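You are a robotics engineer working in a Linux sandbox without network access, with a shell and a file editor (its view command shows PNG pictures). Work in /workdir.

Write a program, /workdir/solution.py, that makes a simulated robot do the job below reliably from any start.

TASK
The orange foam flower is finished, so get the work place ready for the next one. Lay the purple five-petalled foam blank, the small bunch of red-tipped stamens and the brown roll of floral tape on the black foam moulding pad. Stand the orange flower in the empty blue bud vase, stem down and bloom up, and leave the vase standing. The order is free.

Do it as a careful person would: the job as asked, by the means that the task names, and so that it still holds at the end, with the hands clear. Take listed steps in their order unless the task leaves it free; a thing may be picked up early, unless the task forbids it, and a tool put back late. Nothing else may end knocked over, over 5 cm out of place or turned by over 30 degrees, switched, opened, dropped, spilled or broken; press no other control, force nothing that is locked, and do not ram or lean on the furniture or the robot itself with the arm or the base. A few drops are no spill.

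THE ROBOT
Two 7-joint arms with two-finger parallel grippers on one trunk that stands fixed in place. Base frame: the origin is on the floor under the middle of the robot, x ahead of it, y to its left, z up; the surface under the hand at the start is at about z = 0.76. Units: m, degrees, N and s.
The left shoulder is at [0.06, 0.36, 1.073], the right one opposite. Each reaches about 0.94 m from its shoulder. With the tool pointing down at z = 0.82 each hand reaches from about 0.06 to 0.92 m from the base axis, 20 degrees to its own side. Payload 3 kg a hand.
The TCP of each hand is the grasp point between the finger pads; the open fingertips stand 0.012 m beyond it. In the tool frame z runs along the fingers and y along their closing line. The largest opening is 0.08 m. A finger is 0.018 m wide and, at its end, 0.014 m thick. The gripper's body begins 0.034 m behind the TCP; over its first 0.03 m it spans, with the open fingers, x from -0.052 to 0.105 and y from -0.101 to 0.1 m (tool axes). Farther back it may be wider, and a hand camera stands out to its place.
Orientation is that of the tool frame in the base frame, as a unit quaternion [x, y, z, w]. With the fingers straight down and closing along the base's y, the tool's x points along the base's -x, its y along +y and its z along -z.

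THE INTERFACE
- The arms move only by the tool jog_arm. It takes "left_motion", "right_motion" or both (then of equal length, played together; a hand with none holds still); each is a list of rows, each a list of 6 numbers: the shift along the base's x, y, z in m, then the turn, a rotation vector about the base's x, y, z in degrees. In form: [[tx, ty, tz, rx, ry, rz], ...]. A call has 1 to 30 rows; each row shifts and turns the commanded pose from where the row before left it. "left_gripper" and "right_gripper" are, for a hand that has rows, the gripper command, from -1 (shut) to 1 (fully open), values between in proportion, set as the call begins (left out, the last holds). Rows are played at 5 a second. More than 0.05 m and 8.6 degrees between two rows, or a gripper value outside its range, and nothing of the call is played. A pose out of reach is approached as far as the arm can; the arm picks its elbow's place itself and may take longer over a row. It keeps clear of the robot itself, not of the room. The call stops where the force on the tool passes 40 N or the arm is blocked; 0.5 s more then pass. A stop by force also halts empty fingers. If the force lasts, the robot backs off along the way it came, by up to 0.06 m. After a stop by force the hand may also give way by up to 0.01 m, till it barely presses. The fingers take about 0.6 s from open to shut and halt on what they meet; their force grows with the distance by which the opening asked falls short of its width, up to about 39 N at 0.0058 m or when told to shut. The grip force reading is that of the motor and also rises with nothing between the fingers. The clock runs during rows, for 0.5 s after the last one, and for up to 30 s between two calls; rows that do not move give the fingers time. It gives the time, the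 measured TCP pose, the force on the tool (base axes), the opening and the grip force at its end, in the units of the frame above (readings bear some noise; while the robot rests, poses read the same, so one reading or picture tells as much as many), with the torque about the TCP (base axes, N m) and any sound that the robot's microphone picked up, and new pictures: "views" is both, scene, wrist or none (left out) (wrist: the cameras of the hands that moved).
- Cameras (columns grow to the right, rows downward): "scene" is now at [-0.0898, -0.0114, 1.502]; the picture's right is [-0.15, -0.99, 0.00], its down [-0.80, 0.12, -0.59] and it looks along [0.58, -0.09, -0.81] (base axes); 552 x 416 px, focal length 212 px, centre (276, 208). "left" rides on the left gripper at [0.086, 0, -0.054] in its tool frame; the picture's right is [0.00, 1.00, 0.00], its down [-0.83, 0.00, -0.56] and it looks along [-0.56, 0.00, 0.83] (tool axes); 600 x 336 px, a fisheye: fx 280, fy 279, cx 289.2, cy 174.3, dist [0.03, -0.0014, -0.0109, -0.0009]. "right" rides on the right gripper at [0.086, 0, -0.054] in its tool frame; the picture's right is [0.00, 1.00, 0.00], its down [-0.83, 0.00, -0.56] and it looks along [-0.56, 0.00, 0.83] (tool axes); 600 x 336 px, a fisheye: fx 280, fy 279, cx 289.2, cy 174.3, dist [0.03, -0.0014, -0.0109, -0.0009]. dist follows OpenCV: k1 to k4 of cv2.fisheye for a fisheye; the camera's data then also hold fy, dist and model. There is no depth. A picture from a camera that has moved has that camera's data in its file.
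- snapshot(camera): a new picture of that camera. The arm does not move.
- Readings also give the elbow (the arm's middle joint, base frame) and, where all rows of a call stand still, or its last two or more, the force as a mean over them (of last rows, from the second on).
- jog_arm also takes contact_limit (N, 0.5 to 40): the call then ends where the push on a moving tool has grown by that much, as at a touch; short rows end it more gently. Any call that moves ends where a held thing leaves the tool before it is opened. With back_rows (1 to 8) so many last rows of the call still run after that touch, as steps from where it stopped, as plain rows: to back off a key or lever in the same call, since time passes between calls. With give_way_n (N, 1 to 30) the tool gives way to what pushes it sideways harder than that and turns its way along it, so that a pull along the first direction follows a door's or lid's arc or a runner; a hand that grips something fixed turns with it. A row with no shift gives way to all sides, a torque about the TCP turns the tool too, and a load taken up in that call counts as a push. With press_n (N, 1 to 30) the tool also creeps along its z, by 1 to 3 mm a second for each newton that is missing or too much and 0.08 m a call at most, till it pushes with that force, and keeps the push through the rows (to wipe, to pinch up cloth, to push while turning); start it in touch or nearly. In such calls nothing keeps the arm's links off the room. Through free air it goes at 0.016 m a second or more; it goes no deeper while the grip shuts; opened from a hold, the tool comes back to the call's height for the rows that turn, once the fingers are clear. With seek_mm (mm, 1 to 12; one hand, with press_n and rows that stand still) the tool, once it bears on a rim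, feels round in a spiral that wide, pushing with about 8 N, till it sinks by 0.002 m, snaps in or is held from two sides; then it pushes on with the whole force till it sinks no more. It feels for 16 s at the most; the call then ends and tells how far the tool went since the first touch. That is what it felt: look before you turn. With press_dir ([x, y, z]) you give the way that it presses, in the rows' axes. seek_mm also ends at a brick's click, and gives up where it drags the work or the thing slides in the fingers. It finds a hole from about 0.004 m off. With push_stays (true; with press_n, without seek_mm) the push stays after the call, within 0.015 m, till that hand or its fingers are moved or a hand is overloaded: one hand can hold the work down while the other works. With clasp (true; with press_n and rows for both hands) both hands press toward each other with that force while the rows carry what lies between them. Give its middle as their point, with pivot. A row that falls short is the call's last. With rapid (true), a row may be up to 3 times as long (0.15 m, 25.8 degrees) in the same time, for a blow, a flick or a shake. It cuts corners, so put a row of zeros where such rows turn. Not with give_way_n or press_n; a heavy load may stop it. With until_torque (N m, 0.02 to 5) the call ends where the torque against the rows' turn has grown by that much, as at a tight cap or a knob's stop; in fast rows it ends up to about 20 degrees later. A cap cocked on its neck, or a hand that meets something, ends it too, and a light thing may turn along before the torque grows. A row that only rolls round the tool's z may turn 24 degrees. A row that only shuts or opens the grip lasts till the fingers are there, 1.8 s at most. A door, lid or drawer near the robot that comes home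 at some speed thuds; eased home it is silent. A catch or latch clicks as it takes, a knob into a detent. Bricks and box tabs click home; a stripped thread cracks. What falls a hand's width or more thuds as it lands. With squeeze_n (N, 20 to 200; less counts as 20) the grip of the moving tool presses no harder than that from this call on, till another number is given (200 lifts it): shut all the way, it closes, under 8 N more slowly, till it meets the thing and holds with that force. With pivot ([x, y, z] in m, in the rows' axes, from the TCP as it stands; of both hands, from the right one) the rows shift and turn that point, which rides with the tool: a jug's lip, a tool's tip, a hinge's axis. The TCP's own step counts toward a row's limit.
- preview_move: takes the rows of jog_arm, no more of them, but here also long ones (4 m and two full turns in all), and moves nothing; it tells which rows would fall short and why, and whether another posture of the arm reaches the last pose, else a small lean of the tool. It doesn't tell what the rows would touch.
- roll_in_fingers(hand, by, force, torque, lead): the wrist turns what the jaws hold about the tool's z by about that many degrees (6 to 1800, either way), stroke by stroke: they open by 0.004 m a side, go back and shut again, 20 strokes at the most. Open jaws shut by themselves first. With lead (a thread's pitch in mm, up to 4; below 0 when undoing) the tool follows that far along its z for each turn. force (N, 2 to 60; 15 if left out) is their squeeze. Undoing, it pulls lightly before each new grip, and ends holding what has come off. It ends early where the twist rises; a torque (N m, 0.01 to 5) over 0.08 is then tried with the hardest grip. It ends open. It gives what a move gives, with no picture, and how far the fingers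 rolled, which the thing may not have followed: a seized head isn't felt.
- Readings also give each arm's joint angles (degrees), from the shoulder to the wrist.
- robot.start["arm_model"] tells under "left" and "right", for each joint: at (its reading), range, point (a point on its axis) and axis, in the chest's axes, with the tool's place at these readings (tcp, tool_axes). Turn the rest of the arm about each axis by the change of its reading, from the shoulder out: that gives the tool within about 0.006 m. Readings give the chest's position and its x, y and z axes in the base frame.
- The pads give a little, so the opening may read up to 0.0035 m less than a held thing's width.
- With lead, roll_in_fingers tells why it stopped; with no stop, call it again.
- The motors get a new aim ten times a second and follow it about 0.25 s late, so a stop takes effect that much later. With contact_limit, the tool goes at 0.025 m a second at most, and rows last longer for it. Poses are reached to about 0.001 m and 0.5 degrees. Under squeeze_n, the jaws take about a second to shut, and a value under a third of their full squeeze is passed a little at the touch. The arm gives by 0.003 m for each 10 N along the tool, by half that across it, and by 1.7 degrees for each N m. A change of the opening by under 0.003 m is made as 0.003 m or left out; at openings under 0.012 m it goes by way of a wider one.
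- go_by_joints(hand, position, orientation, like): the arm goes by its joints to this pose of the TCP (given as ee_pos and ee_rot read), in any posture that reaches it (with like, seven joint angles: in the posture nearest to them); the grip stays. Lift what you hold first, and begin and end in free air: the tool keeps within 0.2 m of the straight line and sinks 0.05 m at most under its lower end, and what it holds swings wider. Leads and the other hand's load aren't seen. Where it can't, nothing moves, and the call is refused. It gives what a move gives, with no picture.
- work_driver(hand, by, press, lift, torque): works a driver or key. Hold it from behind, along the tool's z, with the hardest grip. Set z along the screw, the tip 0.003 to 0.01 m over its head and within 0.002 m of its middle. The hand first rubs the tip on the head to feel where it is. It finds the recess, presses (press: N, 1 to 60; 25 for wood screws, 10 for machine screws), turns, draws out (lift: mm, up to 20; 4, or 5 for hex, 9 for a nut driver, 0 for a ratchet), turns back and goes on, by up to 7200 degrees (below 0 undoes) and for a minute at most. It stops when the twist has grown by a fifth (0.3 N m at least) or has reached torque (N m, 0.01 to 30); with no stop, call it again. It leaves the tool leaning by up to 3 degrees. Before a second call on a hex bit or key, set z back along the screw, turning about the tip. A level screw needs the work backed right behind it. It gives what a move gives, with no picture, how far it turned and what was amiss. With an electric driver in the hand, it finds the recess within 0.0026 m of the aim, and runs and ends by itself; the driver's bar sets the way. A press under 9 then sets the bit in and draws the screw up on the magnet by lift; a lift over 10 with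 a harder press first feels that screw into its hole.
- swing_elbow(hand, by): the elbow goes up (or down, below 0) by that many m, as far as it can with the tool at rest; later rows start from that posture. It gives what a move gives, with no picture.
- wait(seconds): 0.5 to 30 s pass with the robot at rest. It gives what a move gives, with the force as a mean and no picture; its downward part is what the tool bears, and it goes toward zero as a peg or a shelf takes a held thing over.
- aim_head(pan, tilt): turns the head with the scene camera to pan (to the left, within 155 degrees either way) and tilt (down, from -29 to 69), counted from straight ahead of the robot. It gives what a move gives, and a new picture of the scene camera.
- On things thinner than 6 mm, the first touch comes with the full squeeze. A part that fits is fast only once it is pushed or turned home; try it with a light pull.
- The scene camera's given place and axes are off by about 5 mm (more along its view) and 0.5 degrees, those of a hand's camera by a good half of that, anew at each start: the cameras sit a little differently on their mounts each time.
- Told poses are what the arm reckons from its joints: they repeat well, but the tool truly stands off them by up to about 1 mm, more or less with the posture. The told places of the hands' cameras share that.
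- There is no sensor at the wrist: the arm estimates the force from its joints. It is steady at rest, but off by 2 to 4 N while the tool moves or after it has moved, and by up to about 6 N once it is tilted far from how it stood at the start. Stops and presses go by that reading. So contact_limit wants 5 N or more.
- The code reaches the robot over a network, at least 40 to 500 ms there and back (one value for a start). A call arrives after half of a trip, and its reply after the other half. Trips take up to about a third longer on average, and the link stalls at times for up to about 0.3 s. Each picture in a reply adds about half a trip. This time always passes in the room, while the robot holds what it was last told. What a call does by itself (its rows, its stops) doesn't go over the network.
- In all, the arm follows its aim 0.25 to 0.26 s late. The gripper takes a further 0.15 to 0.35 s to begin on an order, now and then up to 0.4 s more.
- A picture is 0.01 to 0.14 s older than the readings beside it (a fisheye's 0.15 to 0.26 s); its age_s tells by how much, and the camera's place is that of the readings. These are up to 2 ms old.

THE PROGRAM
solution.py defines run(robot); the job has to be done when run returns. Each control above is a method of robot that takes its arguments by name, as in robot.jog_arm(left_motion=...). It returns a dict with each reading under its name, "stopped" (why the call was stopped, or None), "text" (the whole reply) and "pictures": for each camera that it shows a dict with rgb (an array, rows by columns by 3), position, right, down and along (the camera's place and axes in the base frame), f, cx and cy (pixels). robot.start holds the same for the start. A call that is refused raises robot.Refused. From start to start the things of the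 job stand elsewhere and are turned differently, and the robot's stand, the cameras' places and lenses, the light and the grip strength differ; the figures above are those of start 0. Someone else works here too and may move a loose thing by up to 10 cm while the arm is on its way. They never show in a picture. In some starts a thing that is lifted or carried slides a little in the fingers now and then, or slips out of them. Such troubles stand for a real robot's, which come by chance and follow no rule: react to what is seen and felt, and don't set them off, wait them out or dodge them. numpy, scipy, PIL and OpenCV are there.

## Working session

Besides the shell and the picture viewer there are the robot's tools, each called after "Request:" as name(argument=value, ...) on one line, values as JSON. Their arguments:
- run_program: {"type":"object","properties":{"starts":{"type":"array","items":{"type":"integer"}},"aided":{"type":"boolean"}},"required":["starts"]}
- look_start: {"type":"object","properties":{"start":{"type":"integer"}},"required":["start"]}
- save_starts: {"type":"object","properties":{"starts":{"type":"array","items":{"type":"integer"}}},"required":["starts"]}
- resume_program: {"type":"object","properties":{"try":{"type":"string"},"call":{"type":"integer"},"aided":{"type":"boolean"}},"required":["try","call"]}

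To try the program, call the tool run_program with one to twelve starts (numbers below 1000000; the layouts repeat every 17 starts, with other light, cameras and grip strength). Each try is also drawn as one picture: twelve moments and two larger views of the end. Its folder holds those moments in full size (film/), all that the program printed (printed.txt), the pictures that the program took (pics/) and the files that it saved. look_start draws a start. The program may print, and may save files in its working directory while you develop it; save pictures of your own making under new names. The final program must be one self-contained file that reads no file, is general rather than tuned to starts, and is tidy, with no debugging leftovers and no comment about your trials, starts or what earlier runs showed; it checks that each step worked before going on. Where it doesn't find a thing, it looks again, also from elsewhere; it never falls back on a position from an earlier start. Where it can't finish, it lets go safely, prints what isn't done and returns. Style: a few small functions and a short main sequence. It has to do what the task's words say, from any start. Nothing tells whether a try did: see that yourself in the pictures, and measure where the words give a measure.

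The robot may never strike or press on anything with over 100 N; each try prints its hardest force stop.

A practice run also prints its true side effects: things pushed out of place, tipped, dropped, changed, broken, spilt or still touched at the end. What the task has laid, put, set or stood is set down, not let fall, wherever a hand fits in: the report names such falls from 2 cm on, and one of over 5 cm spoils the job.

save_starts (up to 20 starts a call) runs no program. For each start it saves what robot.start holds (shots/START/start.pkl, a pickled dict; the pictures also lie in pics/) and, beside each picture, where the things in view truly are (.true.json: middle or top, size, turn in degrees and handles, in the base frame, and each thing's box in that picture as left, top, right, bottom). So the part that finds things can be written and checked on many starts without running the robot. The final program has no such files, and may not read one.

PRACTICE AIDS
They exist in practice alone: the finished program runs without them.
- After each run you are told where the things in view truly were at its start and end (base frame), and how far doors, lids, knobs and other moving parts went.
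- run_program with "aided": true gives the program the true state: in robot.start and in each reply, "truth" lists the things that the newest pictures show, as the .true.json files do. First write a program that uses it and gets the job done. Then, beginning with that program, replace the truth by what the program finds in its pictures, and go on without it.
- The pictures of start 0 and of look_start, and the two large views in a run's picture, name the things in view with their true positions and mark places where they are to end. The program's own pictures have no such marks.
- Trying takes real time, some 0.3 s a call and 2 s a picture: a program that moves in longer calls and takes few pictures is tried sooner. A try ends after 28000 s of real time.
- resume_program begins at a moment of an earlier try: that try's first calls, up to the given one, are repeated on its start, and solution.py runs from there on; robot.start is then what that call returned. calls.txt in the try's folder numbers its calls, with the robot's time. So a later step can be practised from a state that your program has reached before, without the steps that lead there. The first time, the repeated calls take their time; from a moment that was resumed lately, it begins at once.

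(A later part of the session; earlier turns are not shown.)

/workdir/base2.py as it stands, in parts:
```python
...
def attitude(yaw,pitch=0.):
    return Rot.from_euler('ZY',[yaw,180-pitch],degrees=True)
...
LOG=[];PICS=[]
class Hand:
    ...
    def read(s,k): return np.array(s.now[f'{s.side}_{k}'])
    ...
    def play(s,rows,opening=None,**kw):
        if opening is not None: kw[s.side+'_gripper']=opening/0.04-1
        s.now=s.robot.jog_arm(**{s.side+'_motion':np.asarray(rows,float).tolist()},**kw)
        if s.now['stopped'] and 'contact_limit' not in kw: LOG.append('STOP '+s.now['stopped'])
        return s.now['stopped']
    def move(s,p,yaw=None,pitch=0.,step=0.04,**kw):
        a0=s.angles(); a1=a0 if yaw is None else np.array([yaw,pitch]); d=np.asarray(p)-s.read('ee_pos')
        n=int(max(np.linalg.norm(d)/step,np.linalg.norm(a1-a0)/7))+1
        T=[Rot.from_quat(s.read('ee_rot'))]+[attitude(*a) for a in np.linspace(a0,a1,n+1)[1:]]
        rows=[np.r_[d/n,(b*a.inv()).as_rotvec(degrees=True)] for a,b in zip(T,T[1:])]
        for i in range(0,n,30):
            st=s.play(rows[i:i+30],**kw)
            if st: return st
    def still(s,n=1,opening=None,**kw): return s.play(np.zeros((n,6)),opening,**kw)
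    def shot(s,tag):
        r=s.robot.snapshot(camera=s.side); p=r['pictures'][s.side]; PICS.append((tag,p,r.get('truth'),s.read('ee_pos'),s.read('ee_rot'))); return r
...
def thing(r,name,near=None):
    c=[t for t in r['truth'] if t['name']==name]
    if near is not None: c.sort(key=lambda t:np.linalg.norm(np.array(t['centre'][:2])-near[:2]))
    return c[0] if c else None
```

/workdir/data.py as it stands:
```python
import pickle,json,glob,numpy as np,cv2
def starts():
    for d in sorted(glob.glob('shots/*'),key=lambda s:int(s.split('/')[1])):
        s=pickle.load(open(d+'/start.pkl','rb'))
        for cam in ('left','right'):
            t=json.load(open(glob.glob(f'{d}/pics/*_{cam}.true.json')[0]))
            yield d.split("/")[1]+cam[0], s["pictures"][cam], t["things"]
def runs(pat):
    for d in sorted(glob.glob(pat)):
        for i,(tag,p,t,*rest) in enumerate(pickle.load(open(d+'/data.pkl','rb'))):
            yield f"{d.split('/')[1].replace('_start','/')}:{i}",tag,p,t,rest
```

View /workdir/v/a.png

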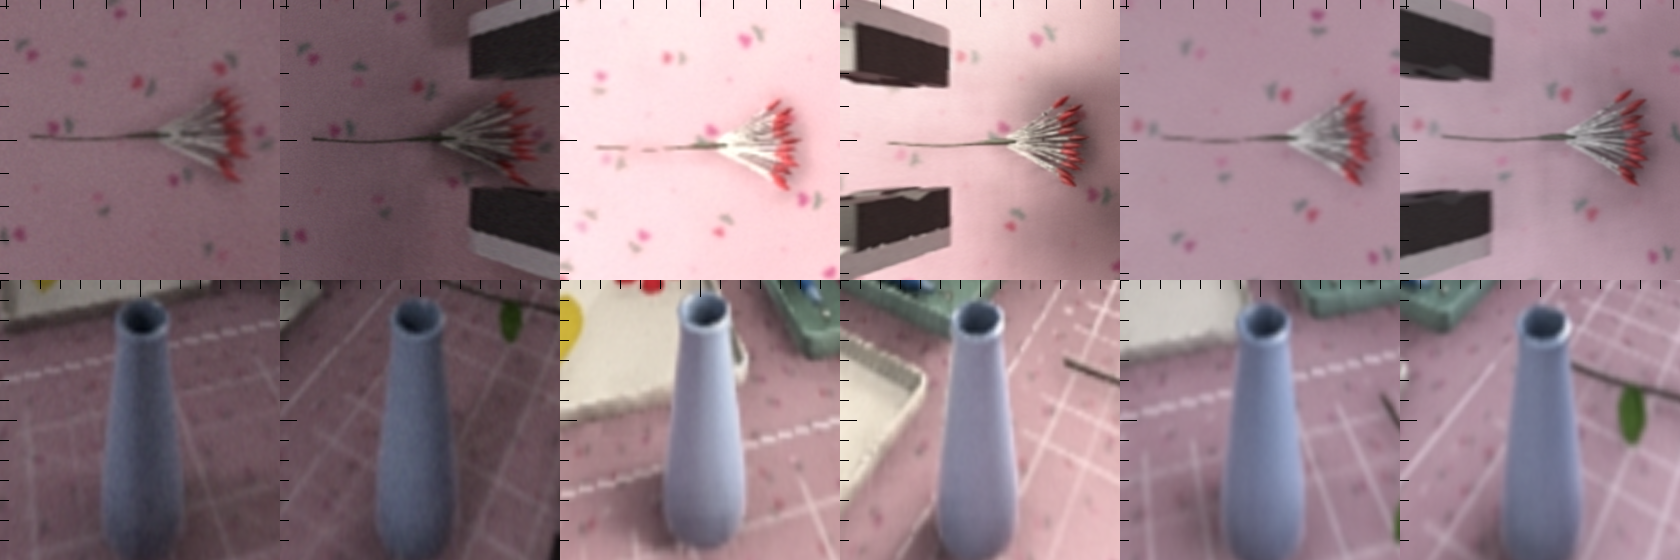

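```bash
cd /workdir; cat > vision.py <<'EOF'
import cv2
import numpy as np
from scipy.spatial.transform import Rotation

TABLE = 0.76
PAD_TOP = TABLE + 0.008
PAD_HALF = np.array([0.0665, 0.097])
MOUTH = TABLE + 0.102


def heading(degrees):
    angle = np.radians(degrees)
    return np.stack([np.cos(angle), np.sin(angle), 0 * angle], -1)


def grid(*axes):
    return np.stack(np.meshgrid(*axes, indexing="ij"), -1).reshape(-1, len(axes))


def arc(radius, z, half=170, count=18):
    return radius * heading(np.linspace(-half, half, count)) + [0, 0, z]


def line(a, b, count=12):
    return np.linspace(a, b, count)


def outline(half, z):
    corners = np.c_[half * [[1, 1], [1, -1], [-1, -1], [-1, 1], [1, 1]], [z] * 5]
    return np.vstack([line(a, b) for a, b in zip(corners, corners[1:])])


def petals(radius, offset):
    return np.vstack([radius * heading(np.arange(0, 360, 72) + offset + d) for d in (-3, 3)])


MODELS = {
    "pad": (180, [("dark", outline(PAD_HALF - 0.025, 0.008)), ("dark", outline(PAD_HALF - 0.003, 0.008)),
                  ("not dark", outline(PAD_HALF + 0.006, 0.006))]),
    "vase": (0, [("blue", line([0, 0, 0.01], [0, 0, 0.09])),
                 ("blue", np.vstack([arc(r, z) for r, z in ((0.018, 0.006), (0.02, 0.025), (0.017, 0.055), (0.013, 0.085), (0.012, 0.101))]))]),
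    "flower": (360, [("orange", grid([0.03, 0.036, 0.042], [-0.018, -0.009, 0, 0.009, 0.018], [0.027, 0.04])),
                     ("stem", line([-0.115, 0, 0.004], [0.005, 0, 0.021], 30)),
                     ("not orange", grid([0.008, 0.062], [-0.015, 0.015], [0.025]))]),
    "blank": (72, [("purple", arc(0.008, 0)), ("purple", np.vstack([petals(0.02, 0), petals(0.028, 0)])),
                   ("not purple", np.vstack([petals(0.026, 36), petals(0.034, 0)]))]),
    "tape": (0, [("brown", np.vstack([arc(r, z) for r in (0.026, 0.031) for z in (0.003, 0.012)])),
                 ("not brown", np.vstack([arc(0.014, 0.006), arc(0.043, 0.006)]))]),
    "stamens": (360, [("red", arc(0.0205, 0.003, 34, 11)),
                      ("pale", np.vstack([arc(r, 0.003, 22, 5) for r in (0.004, 0.008, 0.012)])),
                      ("wire", line([-0.03, 0, 0.001], [-0.001, 0, 0.002], 15))]),
}


def project(picture, points):
    offset = points - picture["position"]
    x, y, z = (offset @ picture[axis] for axis in ("right", "down", "along"))
    radius = np.hypot(x, y) + 1e-9
    angle = np.minimum(np.arctan2(radius, z), 1.3)
    scale = angle * np.polyval([*picture["dist"][::-1], 1], angle ** 2) / radius
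    return picture["cx"] + picture["f"] * scale * x, picture["cy"] + picture["fy"] * scale * y


def sample(picture, image, points, outside=0.0):
    u, v = project(picture, points)
    return map_coordinates(image, [v, u], order=1, cval=outside)


def ramp(value, low, high):
    return np.clip((value - low) / (high - low), 0, 1)

from scipy.ndimage import map_coordinates


def add_cues(picture):
    log = np.log(cv2.GaussianBlur(picture["rgb"].astype(np.float32), (0, 0), 0.6) + 8)
    planes = log[..., 0] - log[..., 1], log[..., 2] - log[..., 1], log[..., 1]
    ground = grid(np.arange(0.38, 0.8, 0.01), np.arange(-0.25, 0.25, 0.01) + picture["position"][1], [TABLE])
    r, b, light = (p - np.nanmedian(sample(picture, p, ground, np.nan)) for p in planes)
    thin, thick = (cv2.morphologyEx(light, cv2.MORPH_BLACKHAT, np.ones((n, n))) for n in (5, 11))
    cues = {
        "purple": ramp(b, 0.08, 0.22) * ramp(b + r, -0.02, 0.08) * ramp(b - r, 0.05, 0.15),
        "blue": ramp(b - r, 0.1, 0.25) * ramp(b + r, 0.1, 0.02) * ramp(b, -0.03, 0.04),
        "orange": ramp(-b, 0.2, 0.45) * ramp(r, 0.06, 0.18),
        "brown": ramp(-b, 0.08, 0.2) * ramp(-light, 0.2, 0.45) * ramp(r, -0.12, -0.04),
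        "dark": ramp(-light, 0.45, 0.95),
        "red": ramp(r, 0.04, 0.35),
        "pale": ramp(-r, 0.02, 0.14) * ramp(light, -0.9, -0.6),
        "stem": ramp(thick, 0.1, 0.7),
        "wire": ramp(thin, 0.01, 0.2),
    }
    picture["cues"] = {**cues, **{"not " + name: 1 - cue for name, cue in cues.items()}}
    return picture


def placed(points, poses, z):
    along, across = heading(poses[:, 2])[:, None], heading(poses[:, 2] + 90)[:, None]
    origin = np.c_[poses[:, :2], np.full(len(poses), z)][:, None]
    return origin + points[:, :1] * along + points[:, 1:2] * across + points * [0, 0, 1]


def agreement(pictures, parts):
    means = [sample(p, p["cues"][cue], points).mean(-1) for cue, points in parts for p in pictures]
    return np.prod(means, 0) ** (1 / len(means))


def climb(score, poses, steps):
    best = poses[np.argmax(score(poses))]
    for shrink in (1, 0.5, 0.25, 0.12):
        poses = best + shrink * grid(*[np.linspace(-s, s, 5 if s else 1) for s in steps])
        values = score(poses)
        best = poses[values >= values.max() - 1e-3].mean(0)
    return best, values.max()


def locate(pictures, name, centre, reach, z=TABLE, parts=None):
    span, model = MODELS[name]
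    model = parts or model
    step = 0.008 if name == "pad" else 0.003
    spots = grid(*[np.arange(-reach, reach, step) + c for c in centre[:2]], [0])
    cue, points = model[0]
    middle = points.mean(0)
    strength = agreement(pictures, [(cue, spots[:, None] + (points - middle * [1, 1, 0]) * (0.3 if name == 'stamens' else 1, 0.3 if name == 'stamens' else 1, 1) + [0, 0, z])])
    spots = spots[np.argsort(-strength)[:150]]
    yaws = np.arange(0, span or 1, 3 if name == "flower" else 6) - span / 2
    poses = (spots[:, None] - middle[0] * heading(yaws) + yaws[:, None] * [0, 0, 1]).reshape(-1, 3)
    return climb(lambda q: agreement(pictures, [(c, placed(p, q, z)) for c, p in model]), poses, [step * 1.4, step * 1.4, 6 if span else 0])
EOF
cat > ev.py <<'EOF'
import data,numpy as np,cv2,time,sys,importlib
V=importlib.import_module('vision')
np.set_printoptions(precision=2,suppress=True,linewidth=200)
def truths(t):
    out={}
    for x in t:
        if 'centre' not in x: continue
        C=np.array(x['centre']); nm=x['name']
        if nm=='floral tape roll' and abs(x['size'][0]-0.065)<.002 and C[0]<0.62: out['tape']=np.r_[C[:2],0]
        if nm=='moulding pad': c=np.array(x['corners']); d=c[0]-c[3]; out['pad']=np.r_[c.mean(0)[:2],np.degrees(np.arctan2(d[1],d[0]))]
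        if nm=='foam flower blank' and 'lies_open' in x and C[2]<0.7612 and C[0]<0.62 and C[1]<0.05: out['blank']=np.r_[C[:2],0]
        if nm=='foam flower' and abs(x['size'][2]-.174)<.002 and x['tilt']>70 and C[2]<.78: out['flower']=np.r_[(C+0.038*V.heading(x['yaw']+90))[:2],x['yaw']+90]
        if nm=='bud vase' and abs(x['size'][2]-.1)<.002: out['vase']=np.r_[C[:2],0]
        if nm=='stamen bunch' and C[0]<0.66 and C[2]<.768: out['stamens']=np.r_[(C+0.008*V.heading(x['yaw']+90))[:2],x['yaw']+90]
    return out
def items(which):
    if 's' in which:
        for n,p,t in data.starts(): yield n,'start',p,t
    for pat in which.split(',')[1:]:
        for n,tag,p,t,r in data.runs(f'runs/{pat}*'):
            if tag not in('held','over_pad','blank_laid','flower_held','flower_near','stamens_near'): yield n,tag,p,t
if __name__=='__main__':
  res={}
  for n,tag,p,t in items(sys.argv[1]):
    V.add_cues(p); T=truths(t)
    for name in sys.argv[2].split(','):
        t0=time.time(); q,s=V.locate([p],name,(0.6,p['position'][1]),0.3); dt=time.time()-t0
        vis=False
        if name in T:
            pts=np.vstack([V.placed(x,T[name][None],0.76)[0] for _,x in V.MODELS[name][1]]); u,v=V.project(p,pts)
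            vis=(np.hypot(u-290,v-174)<270).all() and v.min()>0 and v.max()<240 and abs(T[name][1]-p['position'][1])<0.28
            e=(q-T[name])*[1000,1000,1]; sp=V.MODELS[name][0] or 1; e[2]=(e[2]+sp/2)%sp-sp/2
        ok=name in T and np.hypot(*e[:2])<15
        res.setdefault(name,[]).append((n,tag,vis,ok,s,e if name in T else None,q,dt))
  for name,r in res.items():
    g=[x for x in r if x[2] and x[3]]; E=np.array([x[5] for x in g]); S=np.array([x[4] for x in g])
    print(name,'n',len(g),'score min/p10/med',np.percentile(S,[0,10,50]),'err mean',E.mean(0),'sd',E.std(0),'max',abs(E).max(0),'t %.2f'%np.mean([x[7] for x in r]))
    print('  missed:',[(x[0],x[1],round(x[4],2)) for x in r if x[2] and not x[3]][:8])
    print('  false:',[(x[0],x[1],round(x[4],2),x[6].round(2).tolist()) for x in sorted([x for x in r if not x[3]],key=lambda x:-x[4])[:4]])
EOF
python3 ev.py s,006 pad,vase,flower,blank,tape,stamens 2>&1 | sed 's/np.float[0-9]*//g'
```

```text
pad n 29 score min/p10/med [0.8  0.93 0.96] err mean [-2.16  0.43  0.22] sd [2.1  2.39 0.55] max [9.26 5.68 1.47] t 0.07
  missed: []
  false: [('8l', 'start', (0.75), [0.78, -0.06, -82.38]), ('006/7:9', 'survey_right', (0.7), [0.78, -0.11, 4.89]), ('4l', 'start', (0.69), [0.83, 0.46, 1.12]), ('006/2:9', 'survey_right', (0.66), [0.74, -0.11, 17.52])]
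vase n 27 score min/p10/med [0.78 0.8  0.92] err mean [0.33 0.84 0.  ] sd [2.74 2.97 0.  ] max [9.74 5.58 0.  ] t 0.04
  missed: []
  false: [('006/15:16', 'blank', (0.94), [0.62, 0.07, 0.0]), ('006/2:24', 'pad', (0.87), [0.71, 0.28, 0.0]), ('006/2:15', 'pad', (0.87), [0.71, 0.28, 0.0]), ('4r', 'start', (0.86), [0.71, 0.17, 0.0])]
flower n 21 score min/p10/med [0.84 0.86 0.89] err mean [-7.36 -0.02 -0.71] sd [2.5  3.09 0.29] max [13.52  8.01  1.5 ] t 0.18
  missed: []
  false: [('3r', 'start', (0.78), [0.66, 0.03, 146.44]), ('006/2:1', 'vase', (0.68), [0.89, 0.44, -155.6]), ('006/7:10', 'pad', (0.67), [0.88, 0.23, -93.18]), ('006/2:7', 'standing', (0.67), [0.86, 0.39, 37.64])]
blank n 21 score min/p10/med [0.73 0.98 1.  ] err mean [-0.67  0.32  8.19] sd [2.06 1.99 1.01] max [5.18 4.94 9.66] t 0.06
  missed: []
  false: [('006/7:20', 'pad', (0.95), [0.78, -0.13, 4.61]), ('006/15:24', 'pad', (0.95), [0.63, -0.12, 11.0]), ('006/7:24', 'pad', (0.94), [0.71, -0.06, -20.62]), ('006/15:20', 'pad', (0.9), [0.63, -0.13, 3.78])]
tape n 14 score min/p10/med [0.85 0.86 0.91] err mean [-2.03  0.22  0.  ] sd [1.65 2.18 0.  ] max [4.95 4.98 0.  ] t 0.24
  missed: [('12l', 'start', (0.5))]
  false: [('006/15:24', 'pad', (0.93), [0.69, -0.11, 0.0]), ('006/2:24', 'pad', (0.92), [0.68, 0.04, 0.0]), ('006/7:24', 'pad', (0.91), [0.84, -0.11, 0.0]), ('12r', 'start', (0.67), [0.71, -0.42, 0.0])]
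stamens n 18 score min/p10/med [0.45 0.57 0.68] err mean [-0.93  1.03  2.02] sd [2.01 2.91 0.7 ] max [4.43 7.62 3.49] t 0.07
  missed: [('1l', 'start', (0.52)), ('006/15:0', 'survey_left', (0.56)), ('006/15:2', 'flower', (0.57))]
  false: [('006/15:15', 'pad', (0.78), [0.7, -0.18, 25.36]), ('006/7:0', 'survey_left', (0.75), [0.85, 0.28, 121.76]), ('3l', 'start', (0.72), [0.8, 0.32, -127.3]), ('9l', 'start', (0.71), [0.78, 0.32, -131.26])]
```

```bash
cd /workdir; cat > exp.py <<'EOF'
def run(robot):
    try: go(robot)
    finally:
        open('log.txt','w').write('\n'.join(LOG)+'\n'); pickle.dump(PICS[:40],open('data.pkl','wb'))
def go(robot):
    R=Hand(robot,'right'); s0=robot.start
    pad=np.array(thing(s0,'moulding pad')['centre'])
    R.move(R.read('ee_pos')*[1,1,0]+[0,0,1.06]); 
    R.now=robot.go_by_joints(hand='right',position=[0.45,-0.3,1.0],orientation=[0,1,0,0],like=[8,-25,0,145,0,60,8])
    s=thing(R.shot('survey'),'stamen bunch',pad-[.3,.2,0])
    if s is None or s['centre'][0]>pad[0]:
        R.move([0.45,-0.1,1.0],0); s=thing(R.shot('survey'),'stamen bunch',pad-[.3,.2,0])
    home=pad+[-0.23,-0.27,0]; rng=np.random.default_rng(int(abs(s['yaw'])))
    V=[(o,m) for o in (-0.002,0.002,0.006) for m in ('touch','press','lean')]*3
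    for off,mode in V:
        c=np.array(s['centre']); a=s['yaw']+90; p=c+off*heading(a)+rng.uniform(-.002,.002)*heading(a+90)
        yaw=(a+85)%180-85+rng.uniform(-3,3); away=np.cos(np.radians(yaw-a))>0
        pitch=0 if mode!='lean' else (-12 if away else 12)
        p=p-0.012*attitude(yaw,pitch).apply([0,0,1])*[1,1,0]
        R.move([p[0],p[1],0.80],yaw,pitch,opening=0.025); R.move([p[0],p[1],0.779]); st=R.move([p[0],p[1],0.765],contact_limit=5,step=0.003); z=R.read('ee_pos')[2]
        if mode=='press': R.still(3,press_n=12); R.still(5,0,press_n=12)
        else: R.still(1,0)
        z2=R.read('ee_pos')[2]; F=R.read('force')
        R.move([p[0],p[1],0.81],step=0.02); R.move([home[0],home[1],0.81],0,pitch); r=R.shot('held'); s=thing(r,'stamen bunch',home)
        if s is None or s['centre'][0]>pad[0]:
            R.move([home[0],home[1]+0.05,1.0],0); s=thing(R.shot('survey'),'stamen bunch',home)
        rel=(np.array(s['centre'])-R.read('ee_pos'))
        LOG.append(f"{mode} {off:.3f} {'away' if away else 'toward'} z{z} {z2} Fz{F[2]} o{R.read('opening')} {R.read('finger_force')} up {s['centre'][2]} tilt {s['tilt']} rel {rel[0]*(1 if away else -1):.3f}")
        if s['centre'][2]>0.78:
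            c=np.array(s['centre']); y=s['yaw']
            R.move([home[0],home[1],0.785]); R.move([home[0],home[1],z+0.002],step=0.01); R.still(3,0.012); R.move([home[0],home[1],0.81]); r=R.shot('after'); s=thing(r,'stamen bunch',c)
            LOG[-1]+=f" -> d{(np.array(s['centre'])-c)[:2]} z{s['centre'][2]} dyaw {(s['yaw']-y+180)%360-180} tilt {s['tilt']}"
            for k in ('shake','snap','drag'):
                if s['centre'][2]<0.78: break
                R.move([home[0],home[1],0.78],step=0.01)
                if k=='shake': R.play([[0,.004,0,0,0,0],[0,-.008,0,0,0,0],[0,.008,0,0,0,0],[0,-.004,0,0,0,0]],0.04)
                if k=='snap': R.still(1,0); R.still(1,0.03)
                if k=='drag': R.move([home[0],home[1],0.765],contact_limit=5,step=0.003); R.move(R.read('ee_pos')+[0.01,0,0],step=0.005)
                R.move([home[0],home[1],0.81]); s=thing(R.shot('after'),'stamen bunch',c); LOG[-1]+=f" STUCK {k}:{s['centre'][2]}"
            R.move([home[0],home[1],0.81],0,0)
EOF
cat base2.py exp.py > solution.py
```

```text
(no output)
```

Request:
run_program(starts=[7,12,15,3], aided=true)

```text
start 7: the program ran to its end; ended at 337 s after 255 calls; force stops 12, the hardest at 40 N; side effects: none; picture: runs/009_start7/film.png
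truly, at the start (base frame, m): floral tape roll middle [0.587, -0.28, 0.766], turned 35.0 degrees; moulding pad middle [0.807, -0.103, 0.766]; foam flower blank middle [0.6, -0.2, 0.76], its own corners [[0.576, -0.219, 0.76], [0.61, -0.228, 0.76], [0.63, -0.195, 0.76], [0.601, -0.171, 0.76]], 100% lying open; stamen bunch middle [0.529, -0.15, 0.763], turned 76.0 degrees; foam flower middle [0.628, 0.073, 0.775], turned -90.0 degrees; blue bud vase top [0.827, 0.078, 0.768], turned -180.0 degrees; foam leaf middle [0.736, 0.26, 0.764], its own corners [[0.725, 0.284, 0.764], [0.721, 0.242, 0.764], [0.742, 0.238, 0.764], [0.755, 0.277, 0.764]], 100% lying open; foam leaf middle [0.735, 0.362, 0.764], its own corners [[0.717, 0.38, 0.764], [0.727, 0.34, 0.764], [0.748, 0.343, 0.764], [0.747, 0.385, 0.764]], 100% lying open; blank tray middle [0.775, 0.31, 0.767], turned -90.0 degrees; foam flower blank middle [0.811, 0.31, 0.764], its own corners [[0.781, 0.306, 0.764], [0.805, 0.281, 0.764], [0.839, 0.299, 0.764], [0.827, 0.334, 0.764]], 100% lying open; foam flower blank middle [0.811, 0.384, 0.764], its own corners [[0.783, 0.396, 0.764], [0.791, 0.362, 0.764], [0.83, 0.36, 0.764], [0.837, 0.397, 0.764]], 100% lying open; foam flower blank middle [0.733, -0.255, 0.763], its own corners [[0.702, -0.256, 0.763], [0.724, -0.283, 0.763], [0.76, -0.269, 0.763], [0.752, -0.233, 0.763]], 100% lying open; bud vase middle [0.827, 0.078, 0.812], turned -180.0 degrees; ball tool middle [0.923, 0.29, 0.77], turned 90.0 degrees; iron middle [0.936, -0.336, 0.858], turned -63.0 degrees; sponge middle [0.755, -0.535, 0.776]
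truly, at the end (base frame, m): floral tape roll middle [0.587, -0.28, 0.766], turned 35.0 degrees; moulding pad middle [0.807, -0.103, 0.766]; foam flower blank middle [0.6, -0.2, 0.76], its own corners [[0.576, -0.219, 0.76], [0.61, -0.228, 0.76], [0.63, -0.195, 0.76], [0.601, -0.171, 0.76]], 100% lying open; stamen bunch middle [0.553, -0.383, 0.763], turned 55.0 degrees; foam flower middle [0.628, 0.073, 0.775], turned -90.0 degrees; blue bud vase top [0.827, 0.078, 0.768], turned -180.0 degrees; foam flower blank middle [0.733, -0.255, 0.763], its own corners [[0.702, -0.256, 0.763], [0.724, -0.283, 0.763], [0.76, -0.269, 0.763], [0.752, -0.233, 0.763]], 100% lying open; sponge middle [0.755, -0.535, 0.776]; foam leaf middle [0.736, 0.26, 0.764], its own corners [[0.725, 0.284, 0.764], [0.721, 0.242, 0.764], [0.742, 0.238, 0.764], [0.755, 0.277, 0.764]], 100% lying open; art brush middle [0.695, -0.62, 0.765], turned -88.0 degrees; foam leaf middle [0.735, 0.362, 0.764], its own corners [[0.717, 0.38, 0.764], [0.727, 0.34, 0.764], [0.748, 0.343, 0.764], [0.747, 0.385, 0.764]], 100% lying open; blank tray middle [0.775, 0.31, 0.767], turned -90.0 degrees; foam flower blank middle [0.811, 0.31, 0.764], its own corners [[0.781, 0.306, 0.764], [0.805, 0.281, 0.764], [0.839, 0.299, 0.764], [0.827, 0.334, 0.764]], 100% lying open; foam flower blank middle [0.811, 0.384, 0.764], its own corners [[0.783, 0.396, 0.764], [0.791, 0.362, 0.764], [0.83, 0.36, 0.764], [0.837, 0.397, 0.764]], 100% lying open; iron middle [0.936, -0.336, 0.858], turned -63.0 degrees; index card middle [0.755, -0.675, 0.761], turned -93.0 degrees

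start 12: the program ran to its end; ended at 264 s after 282 calls; force stops 15, the hardest at 44 N; side effects: none; picture: runs/009_start12/film.png
truly, at the start (base frame, m): floral tape roll middle [0.437, 0.067, 0.766], turned 69.0 degrees; moulding pad middle [0.757, -0.003, 0.766]; foam flower blank middle [0.55, -0.1, 0.76], its own corners [[0.526, -0.119, 0.76], [0.56, -0.128, 0.76], [0.58, -0.095, 0.76], [0.551, -0.071, 0.76]], 100% lying open; stamen bunch middle [0.513, -0.363, 0.763], turned 81.0 degrees; foam flower middle [0.578, 0.173, 0.775], turned -90.0 degrees; blue bud vase top [0.72, 0.151, 0.768], turned 168.0 degrees; foam flower blank middle [0.683, -0.155, 0.763], its own corners [[0.652, -0.156, 0.763], [0.674, -0.183, 0.763], [0.71, -0.169, 0.763], [0.702, -0.133, 0.763]], 100% lying open; foam leaf middle [0.686, 0.36, 0.764], its own corners [[0.675, 0.383, 0.764], [0.671, 0.342, 0.764], [0.692, 0.337, 0.764], [0.705, 0.377, 0.764]], 100% lying open; foam flower blank middle [0.741, 0.04, 0.769], its own corners [[0.714, 0.052, 0.769], [0.722, 0.018, 0.769], [0.76, 0.016, 0.769], [0.768, 0.052, 0.769]], 100% lying open; iron middle [0.886, -0.236, 0.858], turned -63.0 degrees; bud vase middle [0.72, 0.151, 0.812], turned 168.0 degrees; foam leaf middle [0.685, 0.462, 0.764], its own corners [[0.667, 0.48, 0.764], [0.677, 0.44, 0.764], [0.698, 0.442, 0.764], [0.697, 0.484, 0.764]], 100% lying open; blank tray middle [0.725, 0.41, 0.767], turned -90.0 degrees; cutting mat middle [0.825, -0.05, 0.761], turned -90.0 degrees; foam flower blank middle [0.761, 0.41, 0.764], its own corners [[0.731, 0.406, 0.764], [0.756, 0.381, 0.764], [0.789, 0.399, 0.764], [0.777, 0.434, 0.764]], 100% lying open; loose tape end middle [0.867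, 0.018, 0.773], its own corners [[0.885, -0.038, 0.763], [0.898, 0.004, 0.774], [0.898, 0.005, 0.763], [0.875, -0.041, 0.763]], 93% lying open
truly, at the end (base frame, m): floral tape roll middle [0.437, 0.067, 0.766], turned 69.0 degrees; moulding pad middle [0.757, -0.003, 0.766]; foam flower blank middle [0.55, -0.1, 0.76], its own corners [[0.526, -0.119, 0.76], [0.56, -0.128, 0.76], [0.58, -0.095, 0.76], [0.551, -0.071, 0.76]], 100% lying open; stamen bunch middle [0.523, -0.273, 0.763], turned 90.0 degrees; foam flower middle [0.578, 0.173, 0.775], turned -90.0 degrees; blue bud vase top [0.72, 0.151, 0.768], turned 168.0 degrees; foam flower blank middle [0.683, -0.155, 0.763], its own corners [[0.652, -0.156, 0.763], [0.674, -0.183, 0.763], [0.71, -0.169, 0.763], [0.702, -0.133, 0.763]], 100% lying open; sponge middle [0.705, -0.435, 0.776]; art brush middle [0.645, -0.52, 0.765], turned -88.0 degrees; foam leaf middle [0.686, 0.36, 0.764], its own corners [[0.675, 0.383, 0.764], [0.671, 0.342, 0.764], [0.692, 0.337, 0.764], [0.705, 0.377, 0.764]], 100% lying open; iron middle [0.886, -0.236, 0.858], turned -63.0 degrees; index card middle [0.705, -0.575, 0.761], turned -93.0 degrees; bud vase middle [0.72, 0.151, 0.812], turned 168.0 degrees; foam leaf middle [0.685, 0.462, 0.764], its own corners [[0.667, 0.48, 0.764], [0.677, 0.44, 0.764], [0.698, 0.442, 0.764], [0.697, 0.484, 0.764]], 100% lying open; cutting mat middle [0.825, -0.05, 0.761], turned -90.0 degrees; blank tray middle [0.725, 0.41, 0.767], turned -90.0 degrees
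truly, parts that move: iron heat dial turns from 0 (shut) to 270 (open) degrees: 0 at the start, 0 to 0 on the way, 0 at the end

start 15: the program ran to its end; ended at 280 s after 255 calls; force stops 20, the hardest at 40 N; side effects: none; picture: runs/009_start15/film.png
truly, at the start (base frame, m): floral tape roll middle [0.348, -0.216, 0.766], turned -30.0 degrees; moulding pad middle [0.657, -0.103, 0.766]; foam flower blank middle [0.45, -0.2, 0.76], its own corners [[0.426, -0.219, 0.76], [0.46, -0.228, 0.76], [0.48, -0.195, 0.76], [0.451, -0.171, 0.76]], 100% lying open; stamen bunch middle [0.419, -0.108, 0.763], turned -158.0 degrees; foam flower middle [0.478, 0.073, 0.775], turned -90.0 degrees; blue bud vase top [0.613, 0.055, 0.768], turned -154.0 degrees; iron middle [0.786, -0.336, 0.858], turned -63.0 degrees; foam flower blank middle [0.583, -0.255, 0.763], its own corners [[0.552, -0.256, 0.763], [0.574, -0.283, 0.763], [0.61, -0.269, 0.763], [0.602, -0.233, 0.763]], 100% lying open; sponge middle [0.605, -0.535, 0.776]; foam leaf middle [0.586, 0.26, 0.764], its own corners [[0.575, 0.283, 0.764], [0.571, 0.242, 0.764], [0.592, 0.237, 0.764], [0.605, 0.277, 0.764]], 100% lying open; bud vase middle [0.613, 0.055, 0.812], turned -154.0 degrees; blank tray middle [0.625, 0.31, 0.767], turned -90.0 degrees; foam leaf middle [0.585, 0.362, 0.764], its own corners [[0.567, 0.38, 0.764], [0.577, 0.34, 0.764], [0.598, 0.343, 0.764], [0.597, 0.384, 0.764]], 100% lying open; cutting mat middle [0.725, -0.15, 0.761], turned -90.0 degrees; foam flower blank middle [0.661, 0.31, 0.764], its own corners [[0.631, 0.306, 0.764], [0.655, 0.281, 0.764], [0.689, 0.299, 0.764], [0.677, 0.334, 0.764]], 100% lying open; foam flower blank middle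 [0.661, 0.384, 0.764], its own corners [[0.633, 0.396, 0.764], [0.641, 0.362, 0.764], [0.68, 0.36, 0.764], [0.687, 0.396, 0.764]], 100% lying open
truly, at the end (base frame, m): floral tape roll middle [0.348, -0.216, 0.766], turned -30.0 degrees; moulding pad middle [0.657, -0.103, 0.766]; foam flower blank middle [0.45, -0.2, 0.76], its own corners [[0.426, -0.219, 0.76], [0.46, -0.228, 0.76], [0.48, -0.195, 0.76], [0.451, -0.171, 0.76]], 100% lying open; stamen bunch middle [0.446, -0.375, 0.763], turned -95.0 degrees; foam flower middle [0.478, 0.073, 0.775], turned -90.0 degrees; blue bud vase top [0.613, 0.055, 0.768], turned -154.0 degrees; foam flower blank middle [0.583, -0.255, 0.763], its own corners [[0.552, -0.256, 0.763], [0.574, -0.283, 0.763], [0.61, -0.269, 0.763], [0.602, -0.233, 0.763]], 100% lying open; sponge middle [0.605, -0.535, 0.776]; art brush middle [0.545, -0.62, 0.765], turned -88.0 degrees; foam leaf middle [0.586, 0.26, 0.764], its own corners [[0.575, 0.283, 0.764], [0.571, 0.242, 0.764], [0.592, 0.237, 0.764], [0.605, 0.277, 0.764]], 100% lying open; bud vase middle [0.613, 0.055, 0.812], turned -154.0 degrees; iron middle [0.786, -0.336, 0.858], turned -63.0 degrees; index card middle [0.605, -0.675, 0.761], turned -93.0 degrees; blank tray middle [0.625, 0.31, 0.767], turned -90.0 degrees; foam leaf middle [0.585, 0.362, 0.764], its own corners [[0.567, 0.38, 0.764], [0.577, 0.34, 0.764], [0.598, 0.343, 0.764], [0.597, 0.384, 0.764]], 100% lying open; foam flower blank middle [0.661, 0.31, 0.764], its own corners [[0.631, 0.306, 0.764], [0.655, 0.281, 0.764], [0.689, 0.299, 0.764], [0.677, 0.334, 0.764]], 100% lying open

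start 3: the program ran to its end; ended at 298 s after 261 calls; force stops 15, the hardest at 51 N; side effects: none; picture: runs/009_start3/film.png
truly, at the start (base frame, m): floral tape roll middle [0.457, -0.109, 0.766], turned -67.0 degrees; moulding pad middle [0.757, -0.103, 0.766]; foam flower blank middle [0.55, -0.2, 0.76], its own corners [[0.526, -0.219, 0.76], [0.56, -0.228, 0.76], [0.58, -0.195, 0.76], [0.551, -0.171, 0.76]], 100% lying open; stamen bunch middle [0.545, -0.425, 0.763], turned -161.0 degrees; foam flower middle [0.578, 0.073, 0.775], turned -90.0 degrees; blue bud vase top [0.719, 0.032, 0.768], turned 177.0 degrees; foam flower blank middle [0.683, -0.255, 0.763], its own corners [[0.652, -0.256, 0.763], [0.674, -0.283, 0.763], [0.71, -0.269, 0.763], [0.702, -0.233, 0.763]], 100% lying open; foam leaf middle [0.686, 0.26, 0.764], its own corners [[0.675, 0.283, 0.764], [0.671, 0.242, 0.764], [0.692, 0.237, 0.764], [0.705, 0.277, 0.764]], 100% lying open; bud vase middle [0.719, 0.032, 0.812], turned 177.0 degrees; foam flower blank middle [0.741, -0.06, 0.769], its own corners [[0.714, -0.048, 0.769], [0.722, -0.082, 0.769], [0.76, -0.084, 0.769], [0.768, -0.048, 0.769]], 100% lying open; iron middle [0.886, -0.336, 0.858], turned -63.0 degrees; blank tray middle [0.725, 0.31, 0.767], turned -90.0 degrees; foam leaf middle [0.685, 0.362, 0.764], its own corners [[0.667, 0.38, 0.764], [0.677, 0.34, 0.764], [0.698, 0.342, 0.764], [0.697, 0.384, 0.764]], 100% lying open; cutting mat middle [0.825, -0.15, 0.761], turned -90.0 degrees; foam flower blank middle [0.761, 0.31, 0.764], its own corners [[0.731, 0.306, 0.764], [0.755, 0.281, 0.764], [0.789, 0.299, 0.764], [0.777, 0.334, 0.764]], 100% lying open; sponge middle [0.705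, -0.535, 0.776]
truly, at the end (base frame, m): floral tape roll middle [0.457, -0.109, 0.766], turned -67.0 degrees; moulding pad middle [0.757, -0.103, 0.766]; foam flower blank middle [0.55, -0.2, 0.76], its own corners [[0.526, -0.219, 0.76], [0.56, -0.228, 0.76], [0.58, -0.195, 0.76], [0.551, -0.171, 0.76]], 100% lying open; stamen bunch middle [0.533, -0.374, 0.763], turned -89.0 degrees; foam flower middle [0.578, 0.073, 0.775], turned -90.0 degrees; blue bud vase top [0.719, 0.032, 0.768], turned 177.0 degrees; foam flower blank middle [0.683, -0.255, 0.763], its own corners [[0.652, -0.256, 0.763], [0.674, -0.283, 0.763], [0.71, -0.269, 0.763], [0.702, -0.233, 0.763]], 100% lying open; sponge middle [0.705, -0.535, 0.776]; art brush middle [0.645, -0.62, 0.765], turned -88.0 degrees; foam leaf middle [0.686, 0.26, 0.764], its own corners [[0.675, 0.283, 0.764], [0.671, 0.242, 0.764], [0.692, 0.237, 0.764], [0.705, 0.277, 0.764]], 100% lying open; bud vase middle [0.719, 0.032, 0.812], turned 177.0 degrees; iron middle [0.886, -0.336, 0.858], turned -63.0 degrees; index card middle [0.705, -0.675, 0.761], turned -93.0 degrees; blank tray middle [0.725, 0.31, 0.767], turned -90.0 degrees; foam leaf middle [0.685, 0.362, 0.764], its own corners [[0.667, 0.38, 0.764], [0.677, 0.34, 0.764], [0.698, 0.342, 0.764], [0.697, 0.384, 0.764]], 100% lying open; cutting mat middle [0.825, -0.15, 0.761], turned -90.0 degrees
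```

```bash
cd /workdir; cat > st.py <<'EOF'
import sys,glob,re,collections
T=collections.defaultdict(list)
for d in sorted(glob.glob(f'runs/{sys.argv[1]}*')):
    stop=0
    for l in open(d+'/log.txt'):
        if l.startswith('STOP'): stop=1; continue
        w=l.split()
        if not w: continue
        T[(w[0],w[1])].append((d.split('start')[1],('K' if 'STUCK' in l else 'o' if '->' in l else '-')+('!' if stop else ''))); stop=0
for k in sorted(T):
    by=collections.defaultdict(str)
    for s,c in T[k]: by[s]+=c
    print(k,dict(by))
EOF
python3 st.py 009; grep -h STUCK runs/009*/log.txt; head -24 runs/009_start7/log.txt | cut -c1-170; grep -c . runs/009_start7/calls.txt; grep -i "force" runs/009_start3/calls.txt | head -5 | cut -c1-250
```

```text
('lean', '-0.002') {'12': '--o', '15': '-!-!-', '3': 'oo-!', '7': '---'}
('lean', '0.002') {'12': '-oo', '15': 'o--', '3': '---', '7': '-!-!-'}
('lean', '0.006') {'12': '-oo', '15': '-!-!-', '3': '-!-o', '7': '---'}
('press', '-0.002') {'12': '-!-!-!', '15': 'o-!-!', '3': '-!-!-!', '7': 'oo!o!'}
('press', '0.002') {'12': '-!K!-!', '15': '-!-!-!', '3': '-!-!-!', '7': '-!-!-!'}
('press', '0.006') {'12': '-!o!-!', '15': 'o-!-!', '3': '-!-!-!', '7': '-!o!o!'}
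('touch', '-0.002') {'12': 'ooo', '15': 'o-o', '3': 'ooo', '7': 'oo-!'}
('touch', '0.002') {'12': 'o--', '15': 'oo-', '3': 'oo-', '7': '---'}
('touch', '0.006') {'12': '-o-', '15': '-!oo', '3': 'o-o', '7': '-oo'}
press 0.002 toward z0.7722 0.7723 Fz1.4 o0.0128 0.0 up 0.8 tilt 3 rel -0.001 -> d[-0.001  0.   ] z0.8 dyaw -1.0 tilt 3 STUCK shake:0.8 STUCK snap:0.763
touch -0.002 toward z0.7721 0.7731 Fz2.3 o0.0 35.2 up 0.8 tilt 30 rel 0.007 -> d[ 0.    -0.001] z0.763 dyaw -1.0 tilt 2
press -0.002 toward z0.7762 0.7722 Fz11.9 o0.0 35.8 up 0.801 tilt 10 rel 0.003 -> d[ 0.    -0.001] z0.763 dyaw 0.0 tilt 2
lean -0.002 toward z0.7738 0.7755 Fz2.1 o0.0 28.5 up 0.763 tilt 2 rel 0.006
touch 0.002 toward z0.7721 0.7734 Fz3.3 o0.0 28.5 up 0.763 tilt 2 rel 0.015
STOP stopped in row 1 (right hand): the force on the tool passed its limit at 40 N (the readings are from after the stop); the commanded pose is now the measured one
press 0.002 toward z0.7721 0.7722 Fz5.0 o0.0109 0.1 up 0.763 tilt 2 rel 0.020
STOP stopped in row 1 (right hand): the force on the tool passed its limit at 40 N (the readings are from after the stop); the commanded pose is now the measured one
lean 0.002 toward z0.7738 0.7758 Fz6.7 o0.0 29.0 up 0.763 tilt 2 rel 0.023
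touch 0.006 toward z0.7724 0.7731 Fz2.4 o0.0 29.1 up 0.763 tilt 2 rel 0.038
STOP stopped in row 1 (right hand): the force on the tool passed its limit at 40 N (the readings are from after the stop); the commanded pose is now the measured one
press 0.006 toward z0.7721 0.7728 Fz2.8 o0.0101 0.0 up 0.763 tilt 2 rel 0.041
lean 0.006 toward z0.7738 0.7753 Fz3.8 o0.0 28.2 up 0.763 tilt 2 rel 0.050
touch -0.002 toward z0.7724 0.7724 Fz1.5 o0.0 35.7 up 0.8 tilt 54 rel 0.006 -> d[0.001 0.002] z0.763 dyaw -1.0 tilt 2
STOP stopped in row 1 (right hand): the force on the tool passed its limit at 40 N (the readings are from after the stop); the commanded pose is now the measured one
press -0.002 toward z0.7724 0.7722 Fz0.6 o0.0014 1.5 up 0.801 tilt 2 rel 0.004 -> d[-0.001 -0.001] z0.763 dyaw 0.0 tilt 2
lean -0.002 toward z0.774 0.7751 Fz3.2 o0.0 26.8 up 0.763 tilt 2 rel 0.009
touch 0.002 toward z0.7721 0.7744 Fz4.4 o0.0 28.3 up 0.763 tilt 2 rel 0.014
STOP stopped in row 1 (right hand): the force on the tool passed its limit at 40 N (the readings are from after the stop); the commanded pose is now the measured one
press 0.002 toward z0.7721 0.7733 Fz0.6 o0.0164 0.1 up 0.763 tilt 2 rel 0.018
STOP stopped in row 2 (right hand): the held thing left the tool; the commanded pose is now the measured one
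lean 0.002 toward z0.7738 0.7739 Fz3.3 o0.0 26.0 up 0.763 tilt 2 rel 0.025
touch 0.006 toward z0.7722 0.7723 Fz1.0 o0.0 36.2 up 0.801 tilt 2 rel 0.005 -> d[0.    0.001] z0.763 dyaw -9.0 tilt 2
STOP stopped in row 1 (right hand): the force on the tool passed its limit at 40 N (the readings are from after the stop); the commanded pose is now the measured one
press 0.006 toward z0.7722 0.7722 Fz0.1 o0.0 36.5 up 0.804 tilt 17 rel 0.005 -> d[ 0.    -0.001] z0.763 dyaw 34.0 tilt 2
255
```

```bash
cd /workdir; for s in 3 7 12 15; do echo $s; python3 - <<EOF
import re
a=[];b=[]
for l in open('runs/009_start$s/log.txt'):
    m=re.search(r' o(\S+) (\S+) up (\S+)',l)
    if m and float(m[1])<0.001: (a if float(m[3])>0.78 else b).append(float(m[2]))
print(' held',sorted(a),'\n empty',sorted(b))
EOF
done; grep -h "^touch -0.002" runs/009*/log.txt | cut -c1-150
python3 - <<'EOF'
s=open('/workdir/exp.py').read()
s=s.replace("V=[(o,m) for o in (-0.002,0.002,0.006) for m in ('touch','press','lean')]*3","V=[(o,m) for o in (-0.003,-0.007,-0.012) for m in ('touch','back')]*6")
s=s.replace("        if mode=='press': R.still(3,press_n=12); R.still(5,0,press_n=12)\n        else: R.still(1,0)","        if mode=='back': R.move(R.read('ee_pos')+[0,0,0.0006]); z=R.read('ee_pos')[2]\n        R.still(1,0)")
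open('/workdir/exp.py','w').write(s)
EOF
cat base2.py exp.py > solution.py
```

```text
3
 held [38.1, 38.1, 38.4, 38.5, 39.0, 39.0, 39.1, 39.1, 39.4, 40.1] 
 empty [26.5, 27.3, 29.4, 30.7, 31.0, 31.3, 31.4, 31.4]
7
 held [34.4, 35.2, 35.7, 35.8, 36.2, 36.5, 36.6] 
 empty [26.0, 26.3, 26.8, 28.2, 28.3, 28.5, 28.5, 28.5, 28.6, 28.6, 28.7, 28.7, 29.0, 29.1]
12
 held [23.5, 23.6, 24.0, 24.2, 24.3, 24.7, 24.7, 24.7, 24.9, 25.0, 25.4] 
 empty [18.2, 18.3, 19.4, 19.6, 19.6, 19.7, 19.8, 20.1]
15
 held [36.4, 37.9, 40.4, 40.7, 40.8, 41.4, 41.7] 
 empty [30.4, 32.1, 32.3, 32.4, 32.4, 32.4, 32.5, 32.5, 32.6, 32.6, 32.8, 33.1]
touch -0.002 toward z0.7723 0.7723 Fz0.4 o0.0004 24.7 up 0.8 tilt 3 rel 0.004 -> d[ 0.    -0.001] z0.763 dyaw -1.0 tilt 2
touch -0.002 toward z0.7725 0.7725 Fz-0.1 o0.0004 24.9 up 0.8 tilt 2 rel 0.002 -> d[0. 0.] z0.763 dyaw 1.0 tilt 2
touch -0.002 toward z0.7725 0.7725 Fz-2.4 o0.0004 24.7 up 0.802 tilt 0 rel 0.009 -> d[0.001 0.   ] z0.763 dyaw 0.0 tilt 2
touch -0.002 away z0.7725 0.7729 Fz1.4 o0.0 37.9 up 0.8 tilt 14 rel 0.002 -> d[0.001 0.001] z0.763 dyaw 0.0 tilt 2
touch -0.002 away z0.7723 0.7741 Fz4.0 o0.0 32.4 up 0.763 tilt 2 rel 0.002
touch -0.002 away z0.7723 0.7724 Fz-0.3 o0.0 40.7 up 0.8 tilt 1 rel 0.003 -> d[ 0.    -0.001] z0.763 dyaw -4.0 tilt 2
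touch -0.002 away z0.7724 0.7723 Fz1.0 o0.0 39.1 up 0.802 tilt 0 rel 0.005 -> d[ 0.001 -0.002] z0.763 dyaw -9.0 tilt 2
touch -0.002 away z0.7721 0.7721 Fz0.6 o0.0 39.4 up 0.802 tilt 6 rel 0.008 -> d[-0.001  0.001] z0.763 dyaw -1.0 tilt 2
touch -0.002 away z0.7723 0.7723 Fz0.0 o0.0 39.0 up 0.801 tilt 2 rel 0.006 -> d[ 0.    -0.002] z0.763 dyaw -7.0 tilt 2
touch -0.002 toward z0.7721 0.7731 Fz2.3 o0.0 35.2 up 0.8 tilt 30 rel 0.007 -> d[ 0.    -0.001] z0.763 dyaw -1.0 tilt 2
touch -0.002 toward z0.7724 0.7724 Fz1.5 o0.0 35.7 up 0.8 tilt 54 rel 0.006 -> d[0.001 0.002] z0.763 dyaw -1.0 tilt 2
touch -0.002 toward z0.7723 0.7727 Fz0.5 o0.0 28.6 up 0.763 tilt 2 rel 0.022
```

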